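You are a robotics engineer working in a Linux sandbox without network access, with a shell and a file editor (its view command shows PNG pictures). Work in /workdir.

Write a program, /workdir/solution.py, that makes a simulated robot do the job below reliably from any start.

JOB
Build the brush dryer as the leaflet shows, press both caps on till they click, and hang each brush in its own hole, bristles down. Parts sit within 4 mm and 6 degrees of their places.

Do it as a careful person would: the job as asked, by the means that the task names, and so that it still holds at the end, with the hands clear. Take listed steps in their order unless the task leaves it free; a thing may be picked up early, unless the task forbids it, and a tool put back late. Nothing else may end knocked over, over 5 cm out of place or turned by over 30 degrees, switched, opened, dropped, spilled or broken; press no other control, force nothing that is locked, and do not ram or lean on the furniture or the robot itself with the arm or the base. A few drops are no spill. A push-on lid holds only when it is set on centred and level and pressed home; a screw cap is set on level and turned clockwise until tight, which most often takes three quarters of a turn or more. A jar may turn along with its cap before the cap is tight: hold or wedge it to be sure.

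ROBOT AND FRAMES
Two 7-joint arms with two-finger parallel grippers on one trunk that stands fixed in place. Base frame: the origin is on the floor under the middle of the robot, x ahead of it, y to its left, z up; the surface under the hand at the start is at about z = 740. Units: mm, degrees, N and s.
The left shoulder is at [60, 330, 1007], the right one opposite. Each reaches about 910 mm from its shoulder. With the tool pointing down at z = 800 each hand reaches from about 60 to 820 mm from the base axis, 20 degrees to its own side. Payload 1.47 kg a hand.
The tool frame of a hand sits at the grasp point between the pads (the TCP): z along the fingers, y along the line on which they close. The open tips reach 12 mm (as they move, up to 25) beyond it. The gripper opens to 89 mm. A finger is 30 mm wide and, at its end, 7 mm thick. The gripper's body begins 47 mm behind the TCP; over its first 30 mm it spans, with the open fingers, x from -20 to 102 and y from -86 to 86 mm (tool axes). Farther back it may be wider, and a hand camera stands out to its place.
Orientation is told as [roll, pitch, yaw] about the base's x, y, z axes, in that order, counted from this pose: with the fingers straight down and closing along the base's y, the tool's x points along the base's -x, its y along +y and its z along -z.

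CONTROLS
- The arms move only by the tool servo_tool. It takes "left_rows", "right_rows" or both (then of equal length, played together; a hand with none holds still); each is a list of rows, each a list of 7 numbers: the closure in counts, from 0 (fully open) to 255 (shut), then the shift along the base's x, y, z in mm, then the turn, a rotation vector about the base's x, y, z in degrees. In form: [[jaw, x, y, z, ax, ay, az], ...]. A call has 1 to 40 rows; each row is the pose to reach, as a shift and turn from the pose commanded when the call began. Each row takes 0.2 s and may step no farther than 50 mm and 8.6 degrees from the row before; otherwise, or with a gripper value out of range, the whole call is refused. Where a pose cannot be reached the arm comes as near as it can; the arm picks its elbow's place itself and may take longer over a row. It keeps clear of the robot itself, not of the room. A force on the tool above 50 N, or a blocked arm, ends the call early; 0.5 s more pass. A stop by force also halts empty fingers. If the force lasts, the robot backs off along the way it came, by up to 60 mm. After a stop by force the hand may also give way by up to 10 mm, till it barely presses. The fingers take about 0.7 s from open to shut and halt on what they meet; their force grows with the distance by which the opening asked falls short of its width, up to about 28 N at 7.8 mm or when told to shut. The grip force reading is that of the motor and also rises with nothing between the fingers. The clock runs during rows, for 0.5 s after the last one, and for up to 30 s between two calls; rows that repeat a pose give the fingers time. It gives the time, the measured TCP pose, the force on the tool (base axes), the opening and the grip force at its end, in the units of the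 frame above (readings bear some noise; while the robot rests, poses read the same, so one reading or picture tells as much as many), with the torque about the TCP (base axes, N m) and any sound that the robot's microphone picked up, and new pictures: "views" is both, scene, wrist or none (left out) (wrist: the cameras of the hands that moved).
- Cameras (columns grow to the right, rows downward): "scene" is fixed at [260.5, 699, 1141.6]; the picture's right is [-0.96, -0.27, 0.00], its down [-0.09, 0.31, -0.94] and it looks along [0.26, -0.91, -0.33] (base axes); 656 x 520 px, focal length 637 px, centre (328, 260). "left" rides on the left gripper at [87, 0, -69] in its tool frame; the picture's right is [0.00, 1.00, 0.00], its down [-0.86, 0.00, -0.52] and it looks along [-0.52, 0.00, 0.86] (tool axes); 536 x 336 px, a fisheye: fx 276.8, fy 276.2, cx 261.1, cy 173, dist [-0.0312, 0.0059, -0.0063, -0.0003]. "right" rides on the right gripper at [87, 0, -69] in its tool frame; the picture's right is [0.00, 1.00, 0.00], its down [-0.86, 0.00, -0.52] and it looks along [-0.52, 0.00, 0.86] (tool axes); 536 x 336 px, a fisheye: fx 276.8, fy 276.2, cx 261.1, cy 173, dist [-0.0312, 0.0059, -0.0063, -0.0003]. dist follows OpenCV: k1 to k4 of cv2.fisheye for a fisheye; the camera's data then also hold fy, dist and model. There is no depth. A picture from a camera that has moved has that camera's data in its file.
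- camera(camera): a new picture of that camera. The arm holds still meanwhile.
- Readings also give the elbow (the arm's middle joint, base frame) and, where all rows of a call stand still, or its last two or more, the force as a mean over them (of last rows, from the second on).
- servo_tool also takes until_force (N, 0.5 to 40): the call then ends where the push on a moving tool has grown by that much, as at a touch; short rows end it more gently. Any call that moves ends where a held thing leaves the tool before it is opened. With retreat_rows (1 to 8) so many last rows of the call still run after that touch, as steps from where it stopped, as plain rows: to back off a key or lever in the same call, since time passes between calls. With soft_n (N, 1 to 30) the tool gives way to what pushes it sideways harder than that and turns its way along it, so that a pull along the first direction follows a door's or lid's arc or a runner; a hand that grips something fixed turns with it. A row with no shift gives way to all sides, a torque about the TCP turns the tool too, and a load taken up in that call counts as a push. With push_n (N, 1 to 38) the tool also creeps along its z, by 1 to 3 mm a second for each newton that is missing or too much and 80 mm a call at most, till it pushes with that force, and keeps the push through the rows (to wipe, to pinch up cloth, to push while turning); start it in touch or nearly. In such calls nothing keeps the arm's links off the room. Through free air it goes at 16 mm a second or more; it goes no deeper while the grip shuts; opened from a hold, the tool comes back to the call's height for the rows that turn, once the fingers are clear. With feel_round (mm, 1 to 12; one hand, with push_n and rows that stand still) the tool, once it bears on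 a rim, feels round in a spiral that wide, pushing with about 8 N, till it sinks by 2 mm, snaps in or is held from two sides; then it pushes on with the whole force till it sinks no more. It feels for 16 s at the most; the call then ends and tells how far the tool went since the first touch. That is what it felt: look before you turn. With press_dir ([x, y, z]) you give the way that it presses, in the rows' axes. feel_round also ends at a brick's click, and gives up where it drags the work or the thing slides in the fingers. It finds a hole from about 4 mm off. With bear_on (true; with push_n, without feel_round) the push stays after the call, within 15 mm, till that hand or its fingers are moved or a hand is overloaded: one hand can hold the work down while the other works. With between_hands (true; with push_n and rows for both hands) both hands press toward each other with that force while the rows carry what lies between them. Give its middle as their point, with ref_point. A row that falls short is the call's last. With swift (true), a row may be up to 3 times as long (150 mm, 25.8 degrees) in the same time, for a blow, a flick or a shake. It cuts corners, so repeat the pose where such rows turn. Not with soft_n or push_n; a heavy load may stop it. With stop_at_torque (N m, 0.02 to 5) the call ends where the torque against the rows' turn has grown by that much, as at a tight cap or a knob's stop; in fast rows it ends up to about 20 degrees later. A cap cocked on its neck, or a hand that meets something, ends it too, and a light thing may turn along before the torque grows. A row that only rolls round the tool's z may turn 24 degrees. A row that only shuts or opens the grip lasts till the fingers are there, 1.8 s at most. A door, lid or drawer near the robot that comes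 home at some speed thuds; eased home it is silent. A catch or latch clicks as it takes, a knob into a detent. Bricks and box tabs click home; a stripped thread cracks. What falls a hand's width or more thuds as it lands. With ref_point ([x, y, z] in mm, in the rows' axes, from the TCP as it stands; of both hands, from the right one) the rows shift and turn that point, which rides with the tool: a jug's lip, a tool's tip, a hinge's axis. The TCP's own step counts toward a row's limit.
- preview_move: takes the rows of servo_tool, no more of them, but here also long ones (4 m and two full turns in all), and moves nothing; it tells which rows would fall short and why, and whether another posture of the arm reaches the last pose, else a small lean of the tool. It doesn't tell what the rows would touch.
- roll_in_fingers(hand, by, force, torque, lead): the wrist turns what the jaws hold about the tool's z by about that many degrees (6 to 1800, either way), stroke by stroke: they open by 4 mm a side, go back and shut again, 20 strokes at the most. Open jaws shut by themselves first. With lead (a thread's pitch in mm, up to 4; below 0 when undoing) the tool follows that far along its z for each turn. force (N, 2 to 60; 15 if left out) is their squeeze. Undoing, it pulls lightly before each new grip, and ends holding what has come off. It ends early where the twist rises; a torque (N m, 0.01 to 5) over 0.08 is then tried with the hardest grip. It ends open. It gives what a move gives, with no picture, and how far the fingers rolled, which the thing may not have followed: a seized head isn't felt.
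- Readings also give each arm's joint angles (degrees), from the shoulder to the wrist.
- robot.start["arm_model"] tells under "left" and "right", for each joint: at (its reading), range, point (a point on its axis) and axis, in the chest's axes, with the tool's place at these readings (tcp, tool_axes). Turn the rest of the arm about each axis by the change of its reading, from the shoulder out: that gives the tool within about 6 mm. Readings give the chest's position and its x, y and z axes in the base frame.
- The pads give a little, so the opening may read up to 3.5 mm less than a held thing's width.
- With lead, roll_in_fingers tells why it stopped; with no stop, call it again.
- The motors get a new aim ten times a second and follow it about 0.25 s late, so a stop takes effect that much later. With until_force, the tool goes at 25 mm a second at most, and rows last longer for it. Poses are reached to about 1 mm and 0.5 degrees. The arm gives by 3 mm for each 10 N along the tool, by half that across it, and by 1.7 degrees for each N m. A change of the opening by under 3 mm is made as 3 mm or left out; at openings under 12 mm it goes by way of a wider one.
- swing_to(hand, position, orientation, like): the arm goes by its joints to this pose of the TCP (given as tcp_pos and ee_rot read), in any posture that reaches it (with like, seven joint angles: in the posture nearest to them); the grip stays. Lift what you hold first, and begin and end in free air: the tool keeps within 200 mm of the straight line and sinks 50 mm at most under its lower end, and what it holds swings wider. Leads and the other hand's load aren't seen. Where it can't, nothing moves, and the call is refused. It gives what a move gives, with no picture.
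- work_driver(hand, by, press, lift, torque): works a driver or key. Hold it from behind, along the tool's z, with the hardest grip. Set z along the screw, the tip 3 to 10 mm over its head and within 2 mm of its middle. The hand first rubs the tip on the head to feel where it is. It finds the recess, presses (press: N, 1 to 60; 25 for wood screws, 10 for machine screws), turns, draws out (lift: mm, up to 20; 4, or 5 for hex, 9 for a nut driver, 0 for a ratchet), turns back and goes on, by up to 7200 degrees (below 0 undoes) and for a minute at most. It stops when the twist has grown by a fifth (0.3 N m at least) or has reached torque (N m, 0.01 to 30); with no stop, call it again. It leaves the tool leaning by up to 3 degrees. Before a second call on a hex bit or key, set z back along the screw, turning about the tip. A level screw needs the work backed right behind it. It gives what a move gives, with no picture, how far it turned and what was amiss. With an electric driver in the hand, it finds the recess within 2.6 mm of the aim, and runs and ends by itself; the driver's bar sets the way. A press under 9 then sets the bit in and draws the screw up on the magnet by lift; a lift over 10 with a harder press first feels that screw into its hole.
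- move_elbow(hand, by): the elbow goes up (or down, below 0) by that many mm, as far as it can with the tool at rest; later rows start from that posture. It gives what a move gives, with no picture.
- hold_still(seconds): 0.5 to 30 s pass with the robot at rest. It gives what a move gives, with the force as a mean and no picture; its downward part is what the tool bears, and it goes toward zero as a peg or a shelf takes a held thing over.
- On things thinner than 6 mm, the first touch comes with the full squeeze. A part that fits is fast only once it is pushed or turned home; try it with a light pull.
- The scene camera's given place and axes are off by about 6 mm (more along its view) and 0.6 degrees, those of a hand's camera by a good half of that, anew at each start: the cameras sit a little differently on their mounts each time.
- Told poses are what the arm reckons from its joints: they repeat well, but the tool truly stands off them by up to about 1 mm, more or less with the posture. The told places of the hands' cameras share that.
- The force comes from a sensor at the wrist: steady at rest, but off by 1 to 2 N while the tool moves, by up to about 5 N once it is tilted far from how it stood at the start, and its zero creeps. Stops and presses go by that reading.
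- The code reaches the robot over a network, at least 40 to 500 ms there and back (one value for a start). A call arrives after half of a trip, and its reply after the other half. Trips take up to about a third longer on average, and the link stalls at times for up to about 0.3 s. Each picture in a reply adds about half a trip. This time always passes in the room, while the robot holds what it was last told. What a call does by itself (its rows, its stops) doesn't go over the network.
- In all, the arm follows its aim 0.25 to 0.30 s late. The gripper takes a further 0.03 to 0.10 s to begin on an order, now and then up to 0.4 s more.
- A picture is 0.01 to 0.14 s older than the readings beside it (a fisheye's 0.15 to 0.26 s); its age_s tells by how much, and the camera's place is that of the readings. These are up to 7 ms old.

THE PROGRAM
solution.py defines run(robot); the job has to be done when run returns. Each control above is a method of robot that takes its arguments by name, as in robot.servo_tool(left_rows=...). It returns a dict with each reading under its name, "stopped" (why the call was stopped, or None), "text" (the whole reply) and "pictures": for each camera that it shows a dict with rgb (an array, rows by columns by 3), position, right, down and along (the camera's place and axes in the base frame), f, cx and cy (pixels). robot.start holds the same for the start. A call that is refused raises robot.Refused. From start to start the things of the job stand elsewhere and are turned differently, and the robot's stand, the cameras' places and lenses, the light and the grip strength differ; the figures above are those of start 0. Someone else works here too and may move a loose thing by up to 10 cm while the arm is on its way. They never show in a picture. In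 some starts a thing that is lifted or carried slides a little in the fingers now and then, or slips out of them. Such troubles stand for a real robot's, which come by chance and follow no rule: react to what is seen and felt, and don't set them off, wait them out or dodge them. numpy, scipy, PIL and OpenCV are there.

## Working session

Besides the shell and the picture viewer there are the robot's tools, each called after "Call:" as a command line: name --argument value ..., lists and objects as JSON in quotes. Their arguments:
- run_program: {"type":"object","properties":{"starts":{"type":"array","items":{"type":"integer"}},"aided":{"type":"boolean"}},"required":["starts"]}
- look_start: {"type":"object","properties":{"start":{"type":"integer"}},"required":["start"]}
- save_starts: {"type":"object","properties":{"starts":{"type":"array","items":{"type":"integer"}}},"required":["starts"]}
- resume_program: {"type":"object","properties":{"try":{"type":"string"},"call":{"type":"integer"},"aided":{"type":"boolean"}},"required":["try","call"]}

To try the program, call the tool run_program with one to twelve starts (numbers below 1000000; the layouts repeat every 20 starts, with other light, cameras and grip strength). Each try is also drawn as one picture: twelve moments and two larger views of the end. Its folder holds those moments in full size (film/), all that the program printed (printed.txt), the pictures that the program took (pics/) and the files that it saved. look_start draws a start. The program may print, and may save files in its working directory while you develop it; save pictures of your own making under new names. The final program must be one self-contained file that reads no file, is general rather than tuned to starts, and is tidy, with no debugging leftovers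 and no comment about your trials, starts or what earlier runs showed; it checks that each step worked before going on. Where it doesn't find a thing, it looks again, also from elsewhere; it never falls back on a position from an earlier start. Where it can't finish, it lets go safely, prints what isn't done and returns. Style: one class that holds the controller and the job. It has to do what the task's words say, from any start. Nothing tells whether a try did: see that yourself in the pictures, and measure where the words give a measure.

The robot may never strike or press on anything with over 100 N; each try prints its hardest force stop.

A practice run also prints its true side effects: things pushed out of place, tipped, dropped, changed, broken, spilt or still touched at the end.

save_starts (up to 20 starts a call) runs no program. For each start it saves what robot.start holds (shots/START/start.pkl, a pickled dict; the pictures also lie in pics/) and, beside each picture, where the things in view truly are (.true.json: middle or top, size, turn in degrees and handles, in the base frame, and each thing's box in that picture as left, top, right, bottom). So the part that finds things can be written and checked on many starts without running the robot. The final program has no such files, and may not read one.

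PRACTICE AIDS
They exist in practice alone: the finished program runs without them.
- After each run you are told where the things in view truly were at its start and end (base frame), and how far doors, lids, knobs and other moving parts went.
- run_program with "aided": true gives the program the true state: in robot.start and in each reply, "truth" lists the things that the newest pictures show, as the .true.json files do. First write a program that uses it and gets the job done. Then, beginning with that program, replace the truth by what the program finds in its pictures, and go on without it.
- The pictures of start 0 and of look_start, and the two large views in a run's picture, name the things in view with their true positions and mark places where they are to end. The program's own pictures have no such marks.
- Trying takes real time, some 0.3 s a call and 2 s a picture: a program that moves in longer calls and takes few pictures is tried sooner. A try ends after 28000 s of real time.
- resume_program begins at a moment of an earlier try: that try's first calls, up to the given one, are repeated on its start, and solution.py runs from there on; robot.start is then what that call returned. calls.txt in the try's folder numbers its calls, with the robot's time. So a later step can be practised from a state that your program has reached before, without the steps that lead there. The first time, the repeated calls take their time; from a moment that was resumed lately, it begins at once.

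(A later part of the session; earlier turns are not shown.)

View /workdir/v/a.png

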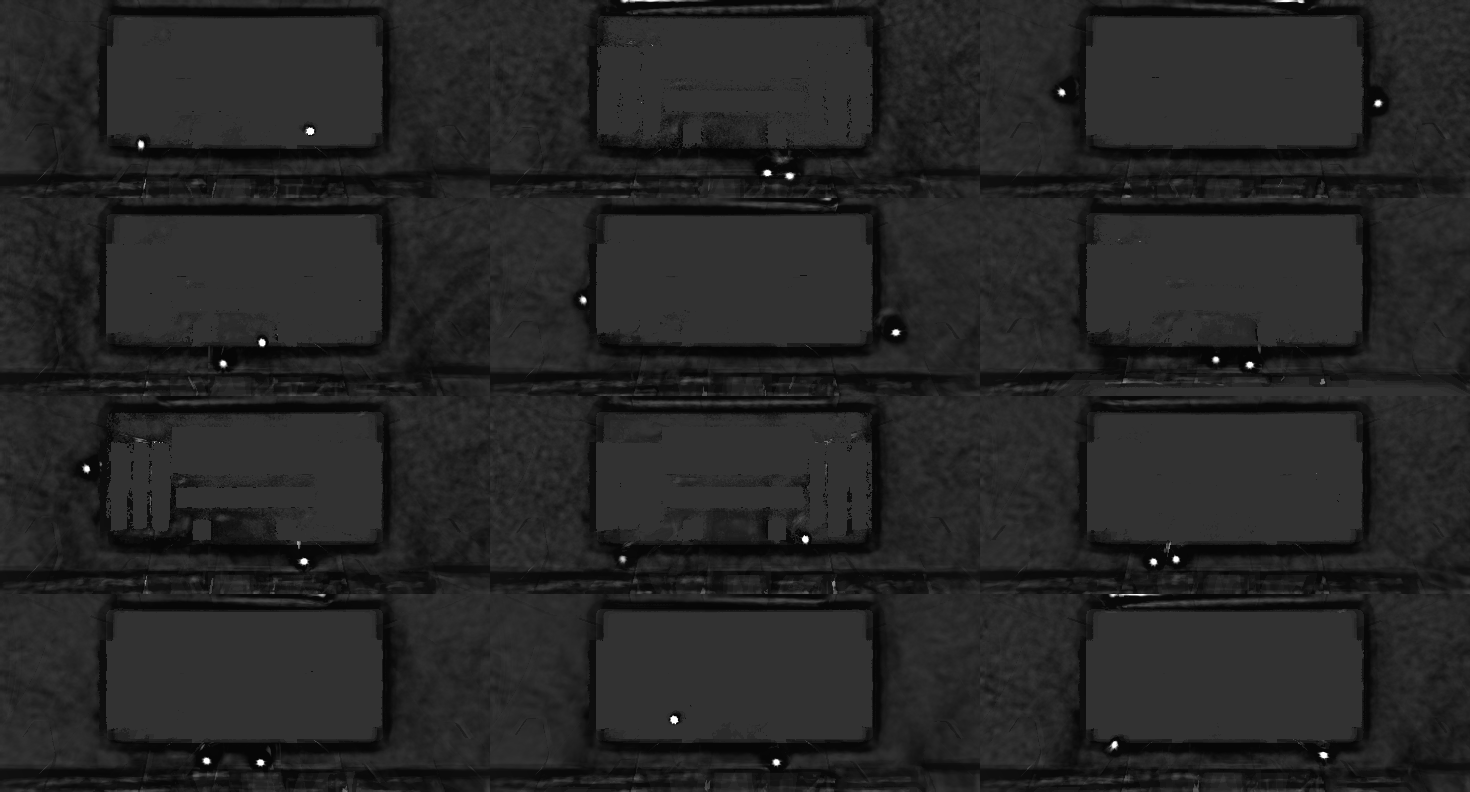

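```bash
cd /workdir && ls && cat mk.sh && cat p_head.py p_util.py p_motion.py
```

```text
cal1.py
cal2.py
cal3.py
d_base.py
dry.py
dry.sh
e1.py
e2.py
e3.py
e4.py
e5.py
ex1.py
ex2.py
ex3.py
ex4.py
ex5.py
full.txt
k2.py
kin.py
mk.sh
p_find.py
p_head.py
p_kit.py
p_motion.py
p_util.py
p_vision.py
pics
pr.sh
runs
shots
solution.py
start0
t1.py
t2.py
t3.py
t4.py
t5.py
t6.py
t7.py
tools.py
v
v1.py
v2.py
v3.py
v4.py
v5.py
v6.py
v7.py
v8.py
vt.py
xbase.py
#!/bin/bash
cd /workdir; cat "$@" > solution.py && python3 -c "import solution"
"""Builds the brush dryer (posts, rail, caps) and hangs the six brushes in it.

Lengths are in mm, angles in degrees. A pose is a pair (point, rotation matrix). A part's own
frame has z up as the part sits in the finished dryer.
"""
from itertools import product
from types import SimpleNamespace

import cv2
import numpy as np
from scipy.optimize import least_squares
from scipy.spatial.transform import Rotation

UP = np.array([0.0, 0.0, 1.0])
FINGERS_DOWN = np.diag([-1.0, 1.0, -1.0])
SIDE = {"left": 1, "right": -1}
TABLE_HEIGHT = 740
FULL_GAP = 88.8
CAMERA_ON_HAND = np.array([87.0, 0.0, -69.0])

# The kit, in the frame of its work board (origin in the middle of the top, x away from the robot).
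BOARD_HALF, BOARD_THICKNESS = (140, 280), 8
FOOT_X, POST_Y, SOCKET_FLOOR, SOCKET_TOP = 55, 118, 6, 26
POST_LENGTH, RAIL_THICKNESS = 84, 14
BRUSHES = {  # handle diameter, length below the handle, y of the cradle, y of the hole
    "pink": (23, 70, -207, 87.5), "black": (21, 64, 251, 52.5), "teal": (19, 66, 167, 17.5),
    "red": (17, 61, -249, -17.5), "purple": (15, 62, 209, -52.5), "yellow": (13, 55, -165, -87.5)}

TINTS = {  # log red/green, log blue/green, log brightness
    "board": (-0.13, -0.10, -0.50), "white": (0.02, -0.03, 0.00), "wood": (0.20, -0.35, -0.25),
    "pink": (0.44, 0.15, -0.25), "black": (0.02, 0.00, -1.15), "teal": (-0.63, -0.02, -0.65),
    "red": (0.78, 0.04, -0.75), "purple": (0.29, 0.54, -0.60), "yellow": (0.18, -0.84, -0.45)}

# How far off a guess may be: three shifts and three turns.
AT_REST = (4, 4, 0.3, 0.2, 0.2, 3)
ANYHOW = (10, 10, 8, 8, 8, 8)


def vec(*values):
    return np.array(values, float)


def norm(v):
    return np.linalg.norm(v, axis=-1)


def unit(v):
    return v / (norm(v)[..., None] + 1e-12)


def turn(axis, degrees):
    """Rotation matrix about an axis given as a vector or as 'x', 'y' or 'z'."""
    axis = np.eye(3)["xyz".index(axis)] if isinstance(axis, str) else axis
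    return cv2.Rodrigues(np.radians(degrees) * unit(axis))[0]


def turn_vector(rotation):
    return Rotation.from_matrix(rotation).as_rotvec(degrees=True)


def roll_pitch_yaw(axes):
    """The robot's three angles for these tool axes; also right where the tool is level."""
    rotation = axes @ FINGERS_DOWN
    roll = np.degrees(np.arctan2(rotation[2, 1], rotation[2, 2]))
    rest = rotation @ turn("x", -roll)
    return [float(roll), *np.degrees(np.arctan2([-rest[2, 0], -rest[0, 1]], [rest[2, 2], rest[1, 1]])).tolist()]


def aim(heading, tilt=0.0):
    """Tool axes with the camera toward `heading`; tilt 0 points down, 90 is level, camera on top."""
    return turn("z", 180 + heading) @ turn("y", tilt) @ FINGERS_DOWN


def wrap(degrees, period=360.0):
    return (degrees + period / 2) % period - period / 2


def compose(outer, inner):
    return outer[0] + outer[1] @ inner[0], outer[1] @ inner[1]


def invert(pose):
    return -pose[1].T @ pose[0], pose[1].T


def place(pose, points):
    return points @ pose[1].T + pose[0]


def nudge(pose, change, frame, pivot):
    """The pose shifted and turned (about its point `pivot`) by six numbers given in the axes `frame`."""
    rotation = cv2.Rodrigues(np.radians(frame @ change[3:]))[0] @ pose[1]
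    return place(pose, pivot) + frame @ change[:3] - rotation @ pivot, rotation


def upright(x=0.0, y=0.0, z=0.0):
    return vec(x, y, z), np.eye(3)


def lattice(*ranges):
    return np.array(list(product(*ranges)), float)


def lathe(*profile, y=0.0):
    """Points of a round body about z, from pairs of radius and height."""
    angles = np.arange(24) * np.pi / 12
    return np.array([(r * np.cos(a), y + r * np.sin(a), z) for r, z in profile for a in angles])


def piece(points, material=None, hole=False):
    """A convex piece of a thing whose outline shows in pictures. Without a material any edge will do."""
    return SimpleNamespace(points=points, material=material, hole=hole)


def filled(block, spacing):
    """Points all through a block, which is given by its ranges along x, y and z."""
    return lattice(*(np.linspace(low, high, int(np.ceil(abs(high - low) / spacing)) + 1) for low, high in block))


def along(direction):
    """Axes for a thing that lies with its z in this direction: its x points down."""
    sideways = unit(np.cross(UP, direction))
    return np.c_[np.cross(sideways, direction), sideways, direction]


class BrushDryer:
    """Controller and job."""

    class Trouble(Exception):
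        """A step did not go as planned."""

    def __init__(self, robot):
        self.robot = robot
        self.reading = dict(robot.start)
        self.jaw = {hand: 0 for hand in SIDE}
        self.goal = {hand: self.pose(hand) for hand in SIDE}
        self.setup()

    # ------------------------------------------------------------------ kinematics

    def forward(self, hand, joints):
        """Tool pose, and each joint's point and axis, at these joint angles."""
        model = self.robot.start["arm_model"][hand]
        axes = unit(np.array(model["axis"], float))
        rotation, shift = np.eye(3), vec(*self.robot.start["chest position"])
        points, directions = [], []
        for point, axis, angle in zip(np.array(model["point"], float), axes, joints - np.array(model["at"])):
            points.append(rotation @ point + shift)
            directions.append(rotation @ axis)
            step = turn(axis, angle)
            shift = shift + rotation @ (point - step @ point)
            rotation = rotation @ step
        return (rotation @ vec(*model["tcp"]) + shift, rotation @ np.array(model["tool_axes"]).T,
                np.array(points), np.array(directions))

    def posture(self, hand, point, axes):
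        """Joint angles for a pose with the elbow up, or None if the arm cannot take it."""
        limits = np.array(self.robot.start["arm_model"][hand]["range"], float)
        low, high = limits[:, 0] + 4, limits[:, 1] - 4
        side = SIDE[hand]
        wrist = point - 247 * axes[:, 2]
        swing = np.degrees(np.arctan2(330 - side * wrist[1], wrist[0] - 60))
        heading = np.degrees(np.arctan2(axes[0, 1], -axes[1, 1]))
        level = axes[2, 2] > -0.4
        joints = vec(swing, 15, 0, 125, -120, 55, 130) if level else \
            vec(swing, 15, 0, 110, 0, 55, np.clip(wrap(heading + side * swing) * side, low[6], high[6]))
        for count in range(60):
            reached, reached_axes, points, directions = self.forward(hand, joints)
            error = np.r_[point - reached, 300 * np.radians(turn_vector(axes @ reached_axes.T))]
            jacobian = np.vstack([np.cross(directions, reached - points).T, 300 * directions.T])
            inverse = jacobian.T @ np.linalg.inv(jacobian @ jacobian.T + 200 * np.eye(6))
            wish = np.maximum(low + 20 - joints, 0) - np.maximum(joints - high + 20, 0)
            wish[[0, 2]] += 0.25 * vec(swing - joints[0], -joints[2])
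            change = np.degrees(inverse @ error) + (np.eye(7) - inverse @ jacobian) @ wish * 0.5 * (count < 45)
            joints = np.clip(joints + change * min(1.0, 12 / (np.abs(change).max() + 1e-9)), low, high)
        return joints if norm(error) < 1 and joints[3] > 25 else None

    # ------------------------------------------------------------------ motion

    def call(self, control, **arguments):
        try:
            reply = getattr(self.robot, control)(**arguments)
        except self.robot.Refused as refusal:
            raise self.Trouble(f"{control} was refused: {refusal}") from None
        self.reading.update(reply)
        return reply

    def pose(self, hand):
        angles = Rotation.from_euler("xyz", self.reading[hand + "_ee_rot"], degrees=True)
        return vec(*self.reading[hand + "_tcp_pos"]), angles.as_matrix() @ FINGERS_DOWN

    def gap(self, hand):
        return self.reading[hand + "_finger_gap"]

    def play(self, hand, path, **options):
        """Follows a list of poses, one to a row. Tells whether a touch that was asked for ended it."""
        for first in range(0, len(path), 40):
            origin, axes = self.goal[hand]
            part = path[first:first + 40]
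            rows = [[self.jaw[hand], *map(float, point - origin), *map(float, turn_vector(turned @ axes.T))]
                    for point, turned in part]
            stopped = self.call("servo_tool", **{hand + "_rows": rows}, **options)["stopped"]
            point, turned = self.pose(hand)
            end, end_axes = part[-1]
            if stopped and "as much as was asked" in stopped:
                way = unit(end - origin)
                self.goal[hand] = origin + way * ((point - origin) @ way), end_axes
                return True
            yields = "push_n" in options or "soft_n" in options
            short = "out of reach" in self.reading["text"] and norm(point - end) > 2.5
            astray = norm(point - end) > 30 or norm(turn_vector(turned @ end_axes.T)) > 3
            self.goal[hand] = (point, turned) if stopped or yields or short or astray else part[-1]
            if stopped or not yields and (short or astray):
                raise self.Trouble(f"the {hand} hand did not arrive ({stopped or 'out of reach'})")
        return False

    def make_good(self, hand):
        """In free air: takes up what the hand stands off its goal, as it does after a hard push."""
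        point, axes = self.goal[hand]
        if norm(self.pose(hand)[0] - point) > 1.8:
            self.goal[hand] = self.pose(hand)
            self.move(hand, point, axes)

    def move(self, hand, point=None, axes=None, step=40.0, gap=None, hold=0, **options):
        """Straight move, `step` mm to a row, then `hold` rows at rest."""
        origin, start = self.goal[hand]
        shift = np.zeros(3) if point is None else point - origin
        twist = np.zeros(3) if axes is None else turn_vector(axes @ start.T)
        if gap is not None:
            self.jaw[hand] = int(np.clip(255 * (1 - gap / FULL_GAP), 0, 255))
        count = int(np.ceil(max(norm(shift) / step, norm(twist) / 8, 1)))
        path = [(origin + shift * part, turn(twist, norm(twist) * part) @ start)
                for part in np.arange(1, count + 1) / count]
        return self.play(hand, path + path[-1:] * hold, **options)

    def shift(self, hand, by, **options):
        return self.move(hand, self.goal[hand][0] + by, **options)

    def travel(self, hand, point, axes, gap=None):
        """Straight way through free air in short swings, which keep the elbow up and the wrist unwound."""
        target = self.posture(hand, point, axes)
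        if target is None:
            raise self.Trouble(f"the {hand} hand cannot reach {point.round()}")
        if gap is not None and abs(gap - self.gap(hand)) > 3:
            self.move(hand, gap=gap)
        origin = self.goal[hand][0]
        joints = vec(*self.reading[hand + "_joint angles"])
        count = int(np.ceil(max(norm(point - origin) / 160, np.abs(target - joints)[:6].max() / 40)))
        for part in np.arange(1, count + 1) / count:
            like = joints + (target - joints) * part
            place = origin + (point - origin) * part
            turned = axes if part == 1 else self.forward(hand, like)[1]
            stopped = self.call("swing_to", hand=hand, position=place.tolist(), orientation=roll_pitch_yaw(turned),
                                like=like.tolist())["stopped"]
            if stopped or norm(self.pose(hand)[0] - place) > 5:
                self.goal[hand] = self.pose(hand)
                raise self.Trouble(f"the {hand} hand did not arrive ({stopped or 'out of reach'})")
            self.goal[hand] = place, turned

    def park(self, hand, by_rows=True):
        self.travel(hand, vec(430, self.middle[1] + 330 * SIDE[hand], 1020), aim(0))
```

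```bash
cd /workdir && cat p_vision.py p_kit.py
```

```text
    # ------------------------------------------------------------------ pictures

    def view_of(self, camera, picture):
        """A picture as linear light, with its camera's told pose and the pixels that show the room."""
        left, _, right = np.linalg.svd(np.array([picture["right"], picture["down"], picture["along"]], float).T)
        light = cv2.GaussianBlur((picture["rgb"] / np.float32(255)) ** 2.2, (0, 0), 0.7)
        view = SimpleNamespace(camera=camera, lens=picture, told=(vec(*picture["position"]), left @ right),
                               light=light * self.balance[camera], clear=np.ones(light.shape[:2], np.uint8))
        if camera in SIDE:
            view.told = place(self.pose(camera), CAMERA_ON_HAND), view.told[1]
            rows, columns = np.indices(view.clear.shape)
            view.clear[np.hypot(rows - picture["cy"], columns - picture["cx"]) > 1.02 * picture["f"]] = 0
            for finger in self.finger_blocks(self.gap(camera)):
                seen = self.pixels(view, place(self.pose(camera), lattice(*finger)))
                cv2.fillConvexPoly(view.clear, cv2.convexHull(np.int32(seen.round())), 0)
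        view.clear = cv2.erode(view.clear, np.ones((5, 5)), borderValue=0)
        view.light /= np.percentile(view.light[view.clear > 0, 1], 85)
        return view

    def look(self, camera):
        self.call("hold_still", seconds=0.5)
        return self.view_of(camera, self.call("camera", camera=camera)["pictures"][camera])

    def eye(self, view):
        return nudge(view.told, self.mount[view.camera], view.told[1], np.zeros(3))

    def pixels(self, view, points):
        x, y, z = np.moveaxis(place(invert(self.eye(view)), points), -1, 0)
        lens, off_axis = view.lens, np.hypot(x, y) + 1e-9
        if "dist" in lens:
            angle = np.minimum(np.arctan2(off_axis, z), 1.4)
            scale = angle * np.polyval([*lens["dist"][::-1], 1], angle ** 2) / off_axis
        else:
            scale = 1 / np.maximum(z, 1)
        return np.stack([lens["cx"] + lens["f"] * scale * x, lens["cy"] + lens.get("fy", lens["f"]) * scale * y], -1)

    @staticmethod
    def sample(view, pixels):
        """The light at a table of pixels, and whether each of them shows the room."""
        pixels = pixels.astype(np.float32)
        return (cv2.remap(view.light, pixels, None, cv2.INTER_CUBIC).clip(0),
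                cv2.remap(view.clear, pixels, None, cv2.INTER_NEAREST) > 0)

    @staticmethod
    def tint(light):
        red, green, blue = np.moveaxis(np.log(light ** (1 / 2.2) + 0.04), -1, 0)
        return np.stack([red - green, blue - green, (red + green + blue) / 3], -1)

    def looks_like(self, light, material, leeway=0.0):
        """Tells for each of these colours whether no other material is nearer in tint by more than `leeway`."""
        tint = self.tint(light)
        distance = {name: norm((tint - typical) * (1, 1, 0.2)) for name, typical in TINTS.items()}
        return distance[material] <= np.min(list(distance.values()), 0) + leeway

    def outline(self, view, shape, pose):
        """Points on a piece's outline as this view has it: in the thing's frame, as pixels, outward normals."""
        rays = shape.points - place(invert(pose), self.eye(view)[0])
        ahead = unit(unit(rays).mean(0))
        across = unit(np.cross(ahead, np.eye(3)[np.abs(ahead).argmin()]))
        flat = np.c_[rays @ across, rays @ np.cross(ahead, across)] / (rays @ ahead)[:, None]
        order = cv2.convexHull(np.float32(1000 * flat), returnPoints=False).ravel()
        order = np.r_[order, order[0]]
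        corners = shape.points[order]
        length = np.r_[0, np.cumsum(norm(np.diff(unit(rays[order]), axis=0)))] * view.lens["f"]
        stops = np.linspace(0, length[-1], int(np.clip(length[-1] / 3, 12, 200)), endpoint=False) + 0.5
        points, onward = (np.stack([np.interp(at, length, values) for values in corners.T], -1)
                          for at in (stops, stops + 0.1))
        pixels = self.pixels(view, place(pose, points))
        return points, pixels, unit(self.pixels(view, place(pose, onward)) - pixels)[:, ::-1] * (1, -1)

    def edges(self, view, shape, pose, reach):
        """Seeks a piece's edge within `reach` pixels of its outline. Also counts the outline's points in sight."""
        points, pixels, normals = self.outline(view, shape, pose)
        steps = np.arange(-reach - 3, reach + 3.1, 0.5)
        lines = pixels[:, None] + steps[:, None] * normals[:, None]
        along = normals[:, None, ::-1] * (1, -1)
        light, clear = self.sample(view, lines)
        light = (light + self.sample(view, lines + along)[0] + self.sample(view, lines - along)[0]) / 3
        inner, outer = light[:, :-10], light[:, 10:]
        fall = norm(light[:, 4:-6] - light[:, 6:-4])
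        good = clear[:, 5:-5] & (fall > 0.03 * light[:, 5:-5].max(-1) + 0.003)
        if shape.hole:
            good &= self.looks_like(outer, shape.material, 0.15) & (light[:, 4:-6] < light[:, 6:-4])[..., 0]
        elif shape.material:
            good &= self.looks_like(inner, shape.material, 0.15) & ~self.looks_like(outer, shape.material)
        before, peak, after = fall[:, :-2], fall[:, 1:-1], fall[:, 2:]
        merit = peak * (good[:, 1:-1] & (peak >= before) & (peak >= after)) / (1 + (steps[6:-6] / reach) ** 2)
        best = np.arange(len(points)), merit.argmax(1)
        offset = steps[6:-6][best[1]] + (before - after)[best] / np.minimum(4 * (before + after - 2 * peak)[best], -1e-9)
        in_sight = clear[:, len(steps) // 2]
        found = in_sight & (merit[best] > 0)
        return SimpleNamespace(view=view, points=points[found], normals=normals[found], in_sight=in_sight.sum(),
                               pixels=(pixels + offset[:, None] * normals)[found])

    def fit(self, views, pieces, guess, slack, frame=np.eye(3), reach=8, calibrate=None):
        """Moves a model onto its edges in the views. Gives the pose and the share of its outline that matches.

        `slack` tells how far the guess may be off: three shifts and three turns in the axes `frame`.
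        With `calibrate`, the mount of that camera is fitted along with the pose.
        """
        pivot = np.vstack([shape.points for shape in pieces]).mean(0)
        spread = np.r_[slack, [5, 5, 8, 0.7, 0.7, 0.7] if calibrate else []]

        def posed(change):
            if calibrate:
                self.mount[calibrate] = change[6:] * spread[6:]
            return nudge(guess, change[:6] * spread[:6], frame, pivot)

        def misses(change):
            pose = posed(change)
            return np.concatenate([((self.pixels(view, place(pose, points)) - pixels) * normals).sum(1)
                                   for view, points, pixels, normals in marks])

        change = np.zeros(len(spread))
        for width in (reach, reach, max(reach // 2, 2), 3, 2):
            found = [[self.edges(view, shape, posed(change), width) for shape in pieces] for view in views]
            marks = [(view, *(np.vstack([getattr(edge, name) for edge in edges])
                              for name in ("points", "pixels", "normals"))) for view, edges in zip(views, found)]
            for _ in range(4):
                miss = misses(change)
                slopes = np.stack([misses(change + 1e-3 * step) - miss for step in np.eye(len(change))], 1) / 1e-3
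                weighted = slopes.T / (1 + (miss / (width / 4)) ** 2) / (1 + len(miss) / 60)
                change -= np.linalg.solve(weighted @ slopes + np.eye(len(change)), weighted @ miss + change)
        in_sight = sum(edge.in_sight for edges in found for edge in edges)
        return posed(change), (np.abs(misses(change)) < 1.2).sum() / max(in_sight, 20)

    # ------------------------------------------------------------------ the kit

    def lay_out_kit(self):
        """Describes the parts, in the leaflet's order, each at the place where the board keeps it.

        A part goes to `seat` in the frame of its `base`, which it meets `entry` above that. It counts as
        in when it has come within `home` of the seat. A grasp is the tool's tilt, the height on the part's
        axis and the depth of that point along the fingers. `spins` are the sides from which it can be
        taken, `turns` the ways in which it can sit.
        """
        def part(name, stored, **facts):
            return SimpleNamespace(name=name, pose=stored and compose(self.board, stored), done=False, **facts)

        any_way, square, sides = np.arange(-180, 180, 5), (0, 90, -90, 180), (POST_Y, -POST_Y)
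        self.foot = part("foot", upright(FOOT_X), pieces=[
            piece(lattice((-8.4, 8.4), (y - 8.4, y + 8.4), (SOCKET_TOP,)), "white", hole=True) for y in sides])
        self.posts = [part(
            f"{hand} post", upright(-104, 85 * side), material="wood", width=16, block=((-8, 8), (-8, 8), (0, 109)),
            pieces=[piece(lattice((-8, 8), (-8, 8), (0, POST_LENGTH)), "wood"), piece(lathe((4, 90), (4, 109)))],
            grasps=[(0, 74, 0), (88.5, 76, 18.5), (80, 72, 21)], spins=square, turns=square,
            base=self.foot, seat=vec(0, POST_Y * side, SOCKET_FLOOR), entry=20, home=8, force=8)
            for hand, side in SIDE.items()]
        holes = [(y, diameter - 5.5) for diameter, _, _, y in BRUSHES.values()] + [(y, 8.6) for y in sides]
        rail = (-15, 15), (-132, 132), (0, RAIL_THICKNESS)
        self.rail = part(
            "rail", upright(-38, 0, 10), material="wood", width=30, block=rail, pieces=[piece(lattice(*rail), "wood")]
            + [piece(lathe((bore / 2, RAIL_THICKNESS), y=y), "wood", hole=True) for y, bore in holes],
            grasps=[(0, 20, 0), (0, 26.5, 0)], spins=(90, -90), turns=(0,),
            base=self.foot, seat=vec(0, 0, SOCKET_FLOOR + POST_LENGTH), entry=25, home=6, force=8)
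        self.caps = [part(
            f"{hand} cap", None, material=None, width=19, block=((-9, 9), (-9, 9), (0, 17)),
            pieces=[piece(lathe((9.5, 0), (9.5, 15), (8, 17)))],
            grasps=[(0, 29, 0), (88.5, 16.5, 18)], spins=any_way, turns=any_way,
            base=self.rail, seat=vec(0, POST_Y * side, RAIL_THICKNESS + 0.5), entry=10.5, home=8.5, force=8)
            for hand, side in SIDE.items()]
        self.brushes = []
        for colour, (diameter, below, cradle_y, hole_y) in BRUSHES.items():
            radius = diameter / 2
            handle = lathe((radius, 0), (radius, 66), (radius - 1.5, 95), (radius - 2.3, 97.2), (radius - 4, 98))
            self.brushes.append(part(
                f"{colour} brush", (vec(-32, cradle_y, 9.5 + radius), along(vec(1, 0, 0))), material=colour,
                width=diameter, block=((-radius, radius), (-radius, radius), (-below, 98)),
                pieces=[piece(handle, colour), piece(lathe((radius - 3.5, -45), (radius - 3.5, -10)))],
                grasps=[(88.5, height, depth) for height in (43, 56, 30) for depth in (16, 18, 20)],
                spins=any_way, turns=any_way,
                base=self.rail, seat=vec(0, hole_y, RAIL_THICKNESS), entry=below, home=4, force=3))
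        self.parts = [*self.posts, self.rail, *self.caps, *self.brushes]

    def fixtures(self):
        """The blocks that stand on the board and round it, each with its pose."""
        blocks = [((14, 99), (-141, 141), (0, 12)), ((175, 500), (-250, 250), (-8, 70)),
                  ((215, 500), (-250, 250), (70, 270)), ((-600, 600), (-900, -500), (-8, 900))]
        for side in (1, -1):
            blocks += [((40, 70), (103 * side, 133 * side), (0, SOCKET_TOP)),
                       ((-118, -90), (71 * side, 99 * side), (0, 12)), ((-54, -21), (80 * side, 90 * side), (0, 10))]
        for diameter, _, y, _ in BRUSHES.values():
            blocks += [(x, (y - diameter / 2 - 4.5, y + diameter / 2 + 4.5), (0, diameter + 8))
                       for x in ((-21, -13), (40, 47))]
        return [(self.board, block) for block in blocks]

    def clutter(self, without=None):
        """The fixtures, and the parts whose places are known."""
        return self.fixtures() + [(part.pose, part.block) for part in self.parts if part.pose and part is not without]

    def ground(self, points):
        """Points of the board's frame, set down on the board or the table."""
        beside = (np.abs(points[..., :2]) > BOARD_HALF).any(-1, keepdims=True)
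        return place(self.board, points * (1, 1, 0) - BOARD_THICKNESS * UP * beside)

    @staticmethod
    def finger_blocks(gap):
        """The blocks that make up the two fingers, in the tool frame."""
        tip = np.interp(gap, (30, 44, 67, 89), (25, 23.7, 19.3, 12))
        blocks = [((-13, 15), (0, 7), (0, -13)), ((-14, 16), (0, 13), (-13, -40)),
                  ((-17, 17), (0, 22), (-36, -75)), ((-8, 8), (22, 50), (-55, -85))]
        return [(x, side * (vec(*y) + gap / 2), vec(*z) + tip) for x, y, z in blocks for side in (1, -1)]
```

```bash
cd /workdir && cat p_find.py vt.py v8.py d_base.py
```

```text
    # ------------------------------------------------------------------ finding things

    def rough_board(self, views):
        """The board's pose from the largest green patch on the table, or None."""
        points = lattice(np.arange(100, 1000, 4), np.arange(-700, 700, 4), (TABLE_HEIGHT + BOARD_THICKNESS,))
        points = points.reshape(225, 350, 3)
        green, seen = np.zeros((2, *points.shape[:2]))
        for view in views:
            light, clear = self.sample(view, self.pixels(view, points))
            tint = self.tint(cv2.blur(light, (3, 3)))
            if clear.any():
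                tint -= np.median(tint[clear & (tint[..., 2] >= np.percentile(tint[clear, 2], 70))], 0)
                green += clear & (tint[..., 0] < -0.08) & (tint[..., 1] < 0.04) & (tint[..., 2] > -1.2)
                seen += clear
        mask = cv2.morphologyEx(np.uint8(green > 0.4 * seen), cv2.MORPH_OPEN, np.ones((3, 3)))
        _, labels, stats, _ = cv2.connectedComponentsWithStats(cv2.dilate(mask, np.ones((5, 5))))
        if len(stats) < 2:
            return None
        patch = points[(labels == 1 + stats[1:, cv2.CC_STAT_AREA].argmax()) & (mask > 0)]
        middle, size, angle = cv2.minAreaRect(np.float32(patch[:, :2]))
        if np.abs(np.sort(size) / 2 - BOARD_HALF).max() > 50:
            return None
        return vec(*middle, patch[0, 2]), turn("z", wrap(angle + 90 * (size[0] > size[1]), 180))

    def spots(self, part, views):
        """Places where a loose part may lie, the likeliest first, each with the way it stretches."""
        grid = lattice(np.arange(-230, 166, 2), np.arange(-490, 490, 2), (0,)).reshape(-1, 490, 3)
        points = self.ground(grid) + UP * (16 if part in self.caps else 10)
        across, down = np.mgrid[-9:10, -9:10] * 2
        radius, sector = np.hypot(across, down), np.floor(np.arctan2(down, across) / np.pi * 4) % 8
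        total, seen = np.zeros((2, *grid.shape[:2]))
        for view in views:
            rest = SimpleNamespace(**{**vars(view), "clear": view.clear.copy()})
            for pose, block in self.clutter(without=part):
                if np.ptp(block[0]) < 200 and (part in self.caps or block[2][1] > 32 or pose is not self.board):
                    corners = self.pixels(view, place(pose, filled(np.sort(block) + (-4, 4), 40)))
                    cv2.fillConvexPoly(rest.clear, cv2.convexHull(np.int32(corners.round())), 0)
            light, clear = self.sample(rest, self.pixels(view, points))
            if part in self.caps:
                shine = np.log(light.min(-1) + 0.02)
                disc, *ring = (cv2.filter2D(shine, -1, zone / zone.sum()) for zone in [radius < 7]
                               + [(radius > 11) & (radius < 17) & (sector == k) for k in range(8)])
                likeness = (disc - np.sort(ring, 0)[-2]).clip(-0.05, 0.3) * self.looks_like(light, "white", 0.1)
            else:
                likeness = self.looks_like(light, part.material) - 0.5
            weight = clear * (300 / norm(points - self.eye(view)[0])) ** 3
            total, seen = total + weight * likeness, seen + weight
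        likeness = total / (seen + 0.2)
        self.dbg_map = likeness
        count, labels = cv2.connectedComponents(np.uint8(likeness > 0.03))
        spots = []
        for label in range(1, count):
            patch, weights = grid[labels == label], likeness[labels == label]
            middle = np.average(patch, 0, weights)
            way = np.linalg.svd(patch - middle, full_matrices=False)[2][0]
            expected = 0 if part in self.caps else np.ptp(part.pieces[0].points, axis=0).max() * part.width
            merit = -abs(np.log(4 * len(patch) / expected)) if expected else weights.max()
            spots.append((merit, self.ground(middle), self.board[1] @ way))
        self.dbg_m = sorted([round(float(spot[0]), 2) for spot in spots])[::-1]
        return [spot[1:] for spot in sorted(spots, key=lambda spot: -spot[0]) if spot[0] > -1.6]

    def shading(self, views, pose):
        """How well the light on a cap in this pose agrees with the views: up is bright, its hole dark."""
        barrel = lathe((9.5, 3), (9.5, 7), (9.5, 11), (9.5, 14))
        top, rim, hole = lathe((2, 17), (4, 17), (6, 17)), lathe((6.8, 0)), lathe((1, 0), (2.5, 0))
        points = place(pose, np.vstack([barrel, top, rim, hole]))
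        normals = np.vstack([unit(barrel * (1, 1, 0)), 0 * top + UP, 0 * rim - UP, 0 * hole - UP]) @ pose[1].T
        shade = 0.6 * normals[:, 2].clip(0) - (np.arange(len(points)) >= len(points) - len(hole))
        expected, actual = [], []
        for view in views:
            light, clear = self.sample(view, self.pixels(view, points)[None])
            facing = clear[0] & ((unit(self.eye(view)[0] - points) * normals).sum(1) > 0.2)
            if facing.any():
                shine = np.log(light[0, facing].mean(-1) + 0.02)
                expected.extend(shade[facing] - shade[facing].mean())
                actual.extend(shine - shine.mean())
        return np.dot(expected, actual) / (norm(vec(*expected)) * np.hypot(norm(vec(*actual)), 0.7) + 1e-9)

    def match(self, part, views, guess, slack, reach=8):
        """Fits a part that is not in the hand. Gives its pose and how sure that is, from 0 to 1."""
        pieces = part.pieces
        if part in self.posts and guess[1][2, 2] > 0.9:
            pieces = [piece(np.maximum(pieces[0].points, (-8, -8, part.entry)), part.material)]
        pose, share = self.fit(views, pieces, guess, slack, reach=reach)
        return pose, share * self.shading(views, pose) if part in self.caps else share

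    def recognise(self, part, views, spot, way):
        """Tries the ways in which a part can rest at a spot, and gives the best match."""
        middle = part.pieces[0].points.min(0) / 2 + part.pieces[0].points.max(0) / 2
        if part in self.caps:
            stances = [np.eye(3), turn("x", 180)] + [along(turn("z", angle)[0]) for angle in range(0, 360, 30)]
        elif part is self.rail:
            stances = [np.c_[np.cross(end, UP), end, UP] for end in (way, -way)]
        else:
            stances = [along(way), along(-way)] + [np.eye(3)] * (part in self.posts)
        slack = (4, 4, 0.5, 0.2, 0.2, 15) if part in self.caps else ANYHOW
        matches = []
        for axes in stances:
            lowest = ((part.pieces[0].points - middle) @ axes[2]).min()
            pose = self.match(part, views, (spot - axes @ middle - UP * lowest, axes), slack, 16 if part.material else 6)
            matches.append(pose)
        return max(matches, key=lambda match: match[1])
# offline harness for the vision code
from tools import load, grid, bgr, pickle
import glob,time,sys
exec(''.join(open(f).read() for f in ('p_head.py','p_util.py','p_motion.py','p_vision.py','p_kit.py','p_find.py')+tuple(globals().get('MORE',()))))
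np.set_printoptions(linewidth=200,suppress=True,precision=2)
def new():
    s=BrushDryer.__new__(BrushDryer); s.mount={c:np.zeros(6) for c in('left','right','scene')}; s.balance={c:np.ones(3,np.float32) for c in s.mount}; return s
def V(s,e):
    s.reading=e['read'] or {h+k:v for h in SIDE for k,v in (('_finger_gap',88),('_tcp_pos',[0,0,0]),('_ee_rot',[0,0,0]))}
    v=s.view_of(e['cam'],e['pic']); v.e=e
    if e['cam'] in SIDE: v.tool=s.pose(e['cam'])
    return v
def draw(s,v,pieces,pose,k=3,box=None,reach=3):
    im=bgr(v.e).copy(); im[v.clear==0]=im[v.clear==0]*.7+np.array([60,0,0]); im=cv2.resize(im,None,fx=k,fy=k,interpolation=cv2.INTER_CUBIC); A=[]
    for p in pieces:
        _,u,n=s.outline(v,p,pose); A.append(u)
        for q in u: cv2.circle(im,tuple(np.int32(((q+.5)*k-.5).round()).tolist()),1,(0,0,255),-1)
        for q in s.edges(v,p,pose,reach).pixels: cv2.circle(im,tuple(np.int32(((q+.5)*k-.5).round()).tolist()),1,(0,255,0),-1)
    if box:
        A=np.vstack(A).clip(0,(536,336)); c=(A.min(0)+A.max(0))/2*k; return cv2.getRectSubPix(im,box,tuple(c.tolist()))
    return im
def T(e,name,p=None):
    c=[t for t in e['truth'] if name in t['name']]
    return (min(c,key=lambda t:norm(vec(*t['centre'])-p)) if p is not None else c[0]) if c else None
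RUNS=[r[5:] for r in sorted(glob.glob('runs/021_*'))]
def moved(pieces,pose): return [piece(place(pose,p.points),p.material,p.hole) for p in pieces]
def sunk(pieces,d): return [piece(np.maximum(p.points,(-999,-999,d)),p.material,p.hole) for p in pieces]
def scene(r):
    L=load(r); s=new(); C=pickle.load(open('v/cal2.pkl','rb'))
    for h in SIDE: s.mount[h]=C[r,h][1]
    s.board=((C[r,'left'][0][0]+C[r,'right'][0][0])/2,np.eye(3)); s.lay_out_kit(); return L,s
from vt import *
ims=[]
for r in RUNS:
    L,s=scene(r); W=[V(s,e) for e in L if e['tag']=='survey']
    sp=s.spots(s.caps[0],W)
    caps=[vec(*t['centre']) for e in L if e['tag']=='survey' for t in e['truth'] if 'cap' in t['name']]
    print(r[9:],len(sp),[float(min(norm((c-p)[:2]) for c in caps).round(1)) for p,_ in sp[:2]],s.dbg_m[:5],[(p-s.board[0])[:2].round().tolist() for p,_ in sp[2:4]])
    ims.append(cv2.cvtColor(np.uint8((s.dbg_map[::-1,::-1]*900+50).clip(0,255)),cv2.COLOR_GRAY2BGR))
cv2.imwrite('v/a.png',grid(ims,3))
import pickle, traceback
np.set_printoptions(linewidth=200,suppress=True,precision=2)
class Dev(BrushDryer):
    def setup(s):
        s.log=[]; s.f=open('full.txt','w')
        if hasattr(BrushDryer,'setup'): super().setup()
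    def dbg(s,*a): print(*a,file=s.f,flush=True)
    def say(s,*a): print(*a); s.dbg(*a)
    def call(s,c,**k):
        r=super().call(c,**k)
        ex=[l for l in r.get('text','').split('\n') if l and not l.startswith(('time','left_','right_','chest','left joints','right joints')) and 'as much as was asked' not in l]
        if ex and c!='camera': s.dbg('     >>',r.get('time'),' | '.join(ex)[:300])
        return r
    def show(s,h,tag='',out=None):
        l=s.reading; m,Rm=s.pose(h)
        (out or s.dbg)(tag,'t',l['time'],l[h+'_tcp_pos'],'err',(m-s.goal[h][0]).round(1),'F',l[h+'_contact_force'],'T',l[h+'_wrist_torque'],'gap',l[h+'_finger_gap'])
    def pic(s,h,tag=''):
        r=s.robot.camera(camera=h)
        s.log.append(dict(tag=tag,cam=h,pic=r['pictures'][h],read={k:v for k,v in s.reading.items() if k not in('pictures','arm_model','truth')},truth=r.get('truth')))
        return r
    def near(s,r,name,p):
        c=[t for t in r.get('truth',[]) if name in t['name']]
        return min(c,key=lambda t:norm(vec(*t['centre'])-p)) if c else None
    def go(s):
        try: s.job()
        except Exception: s.say(traceback.format_exc()[-600:])
        finally: pickle.dump(s.log,open('log.pkl','wb'))
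def run(robot): Exp(robot).go()
BR={'pink':('right',-207,769,87.5,5),'black':('left',251,768,52.5,10),'teal':('left',167,767,17.5,10),'red':('right',-249,766,-17.5,0),'purple':('left',209,765,-52.5,5),'yellow':('right',-165,764,-87.5,0)}
```

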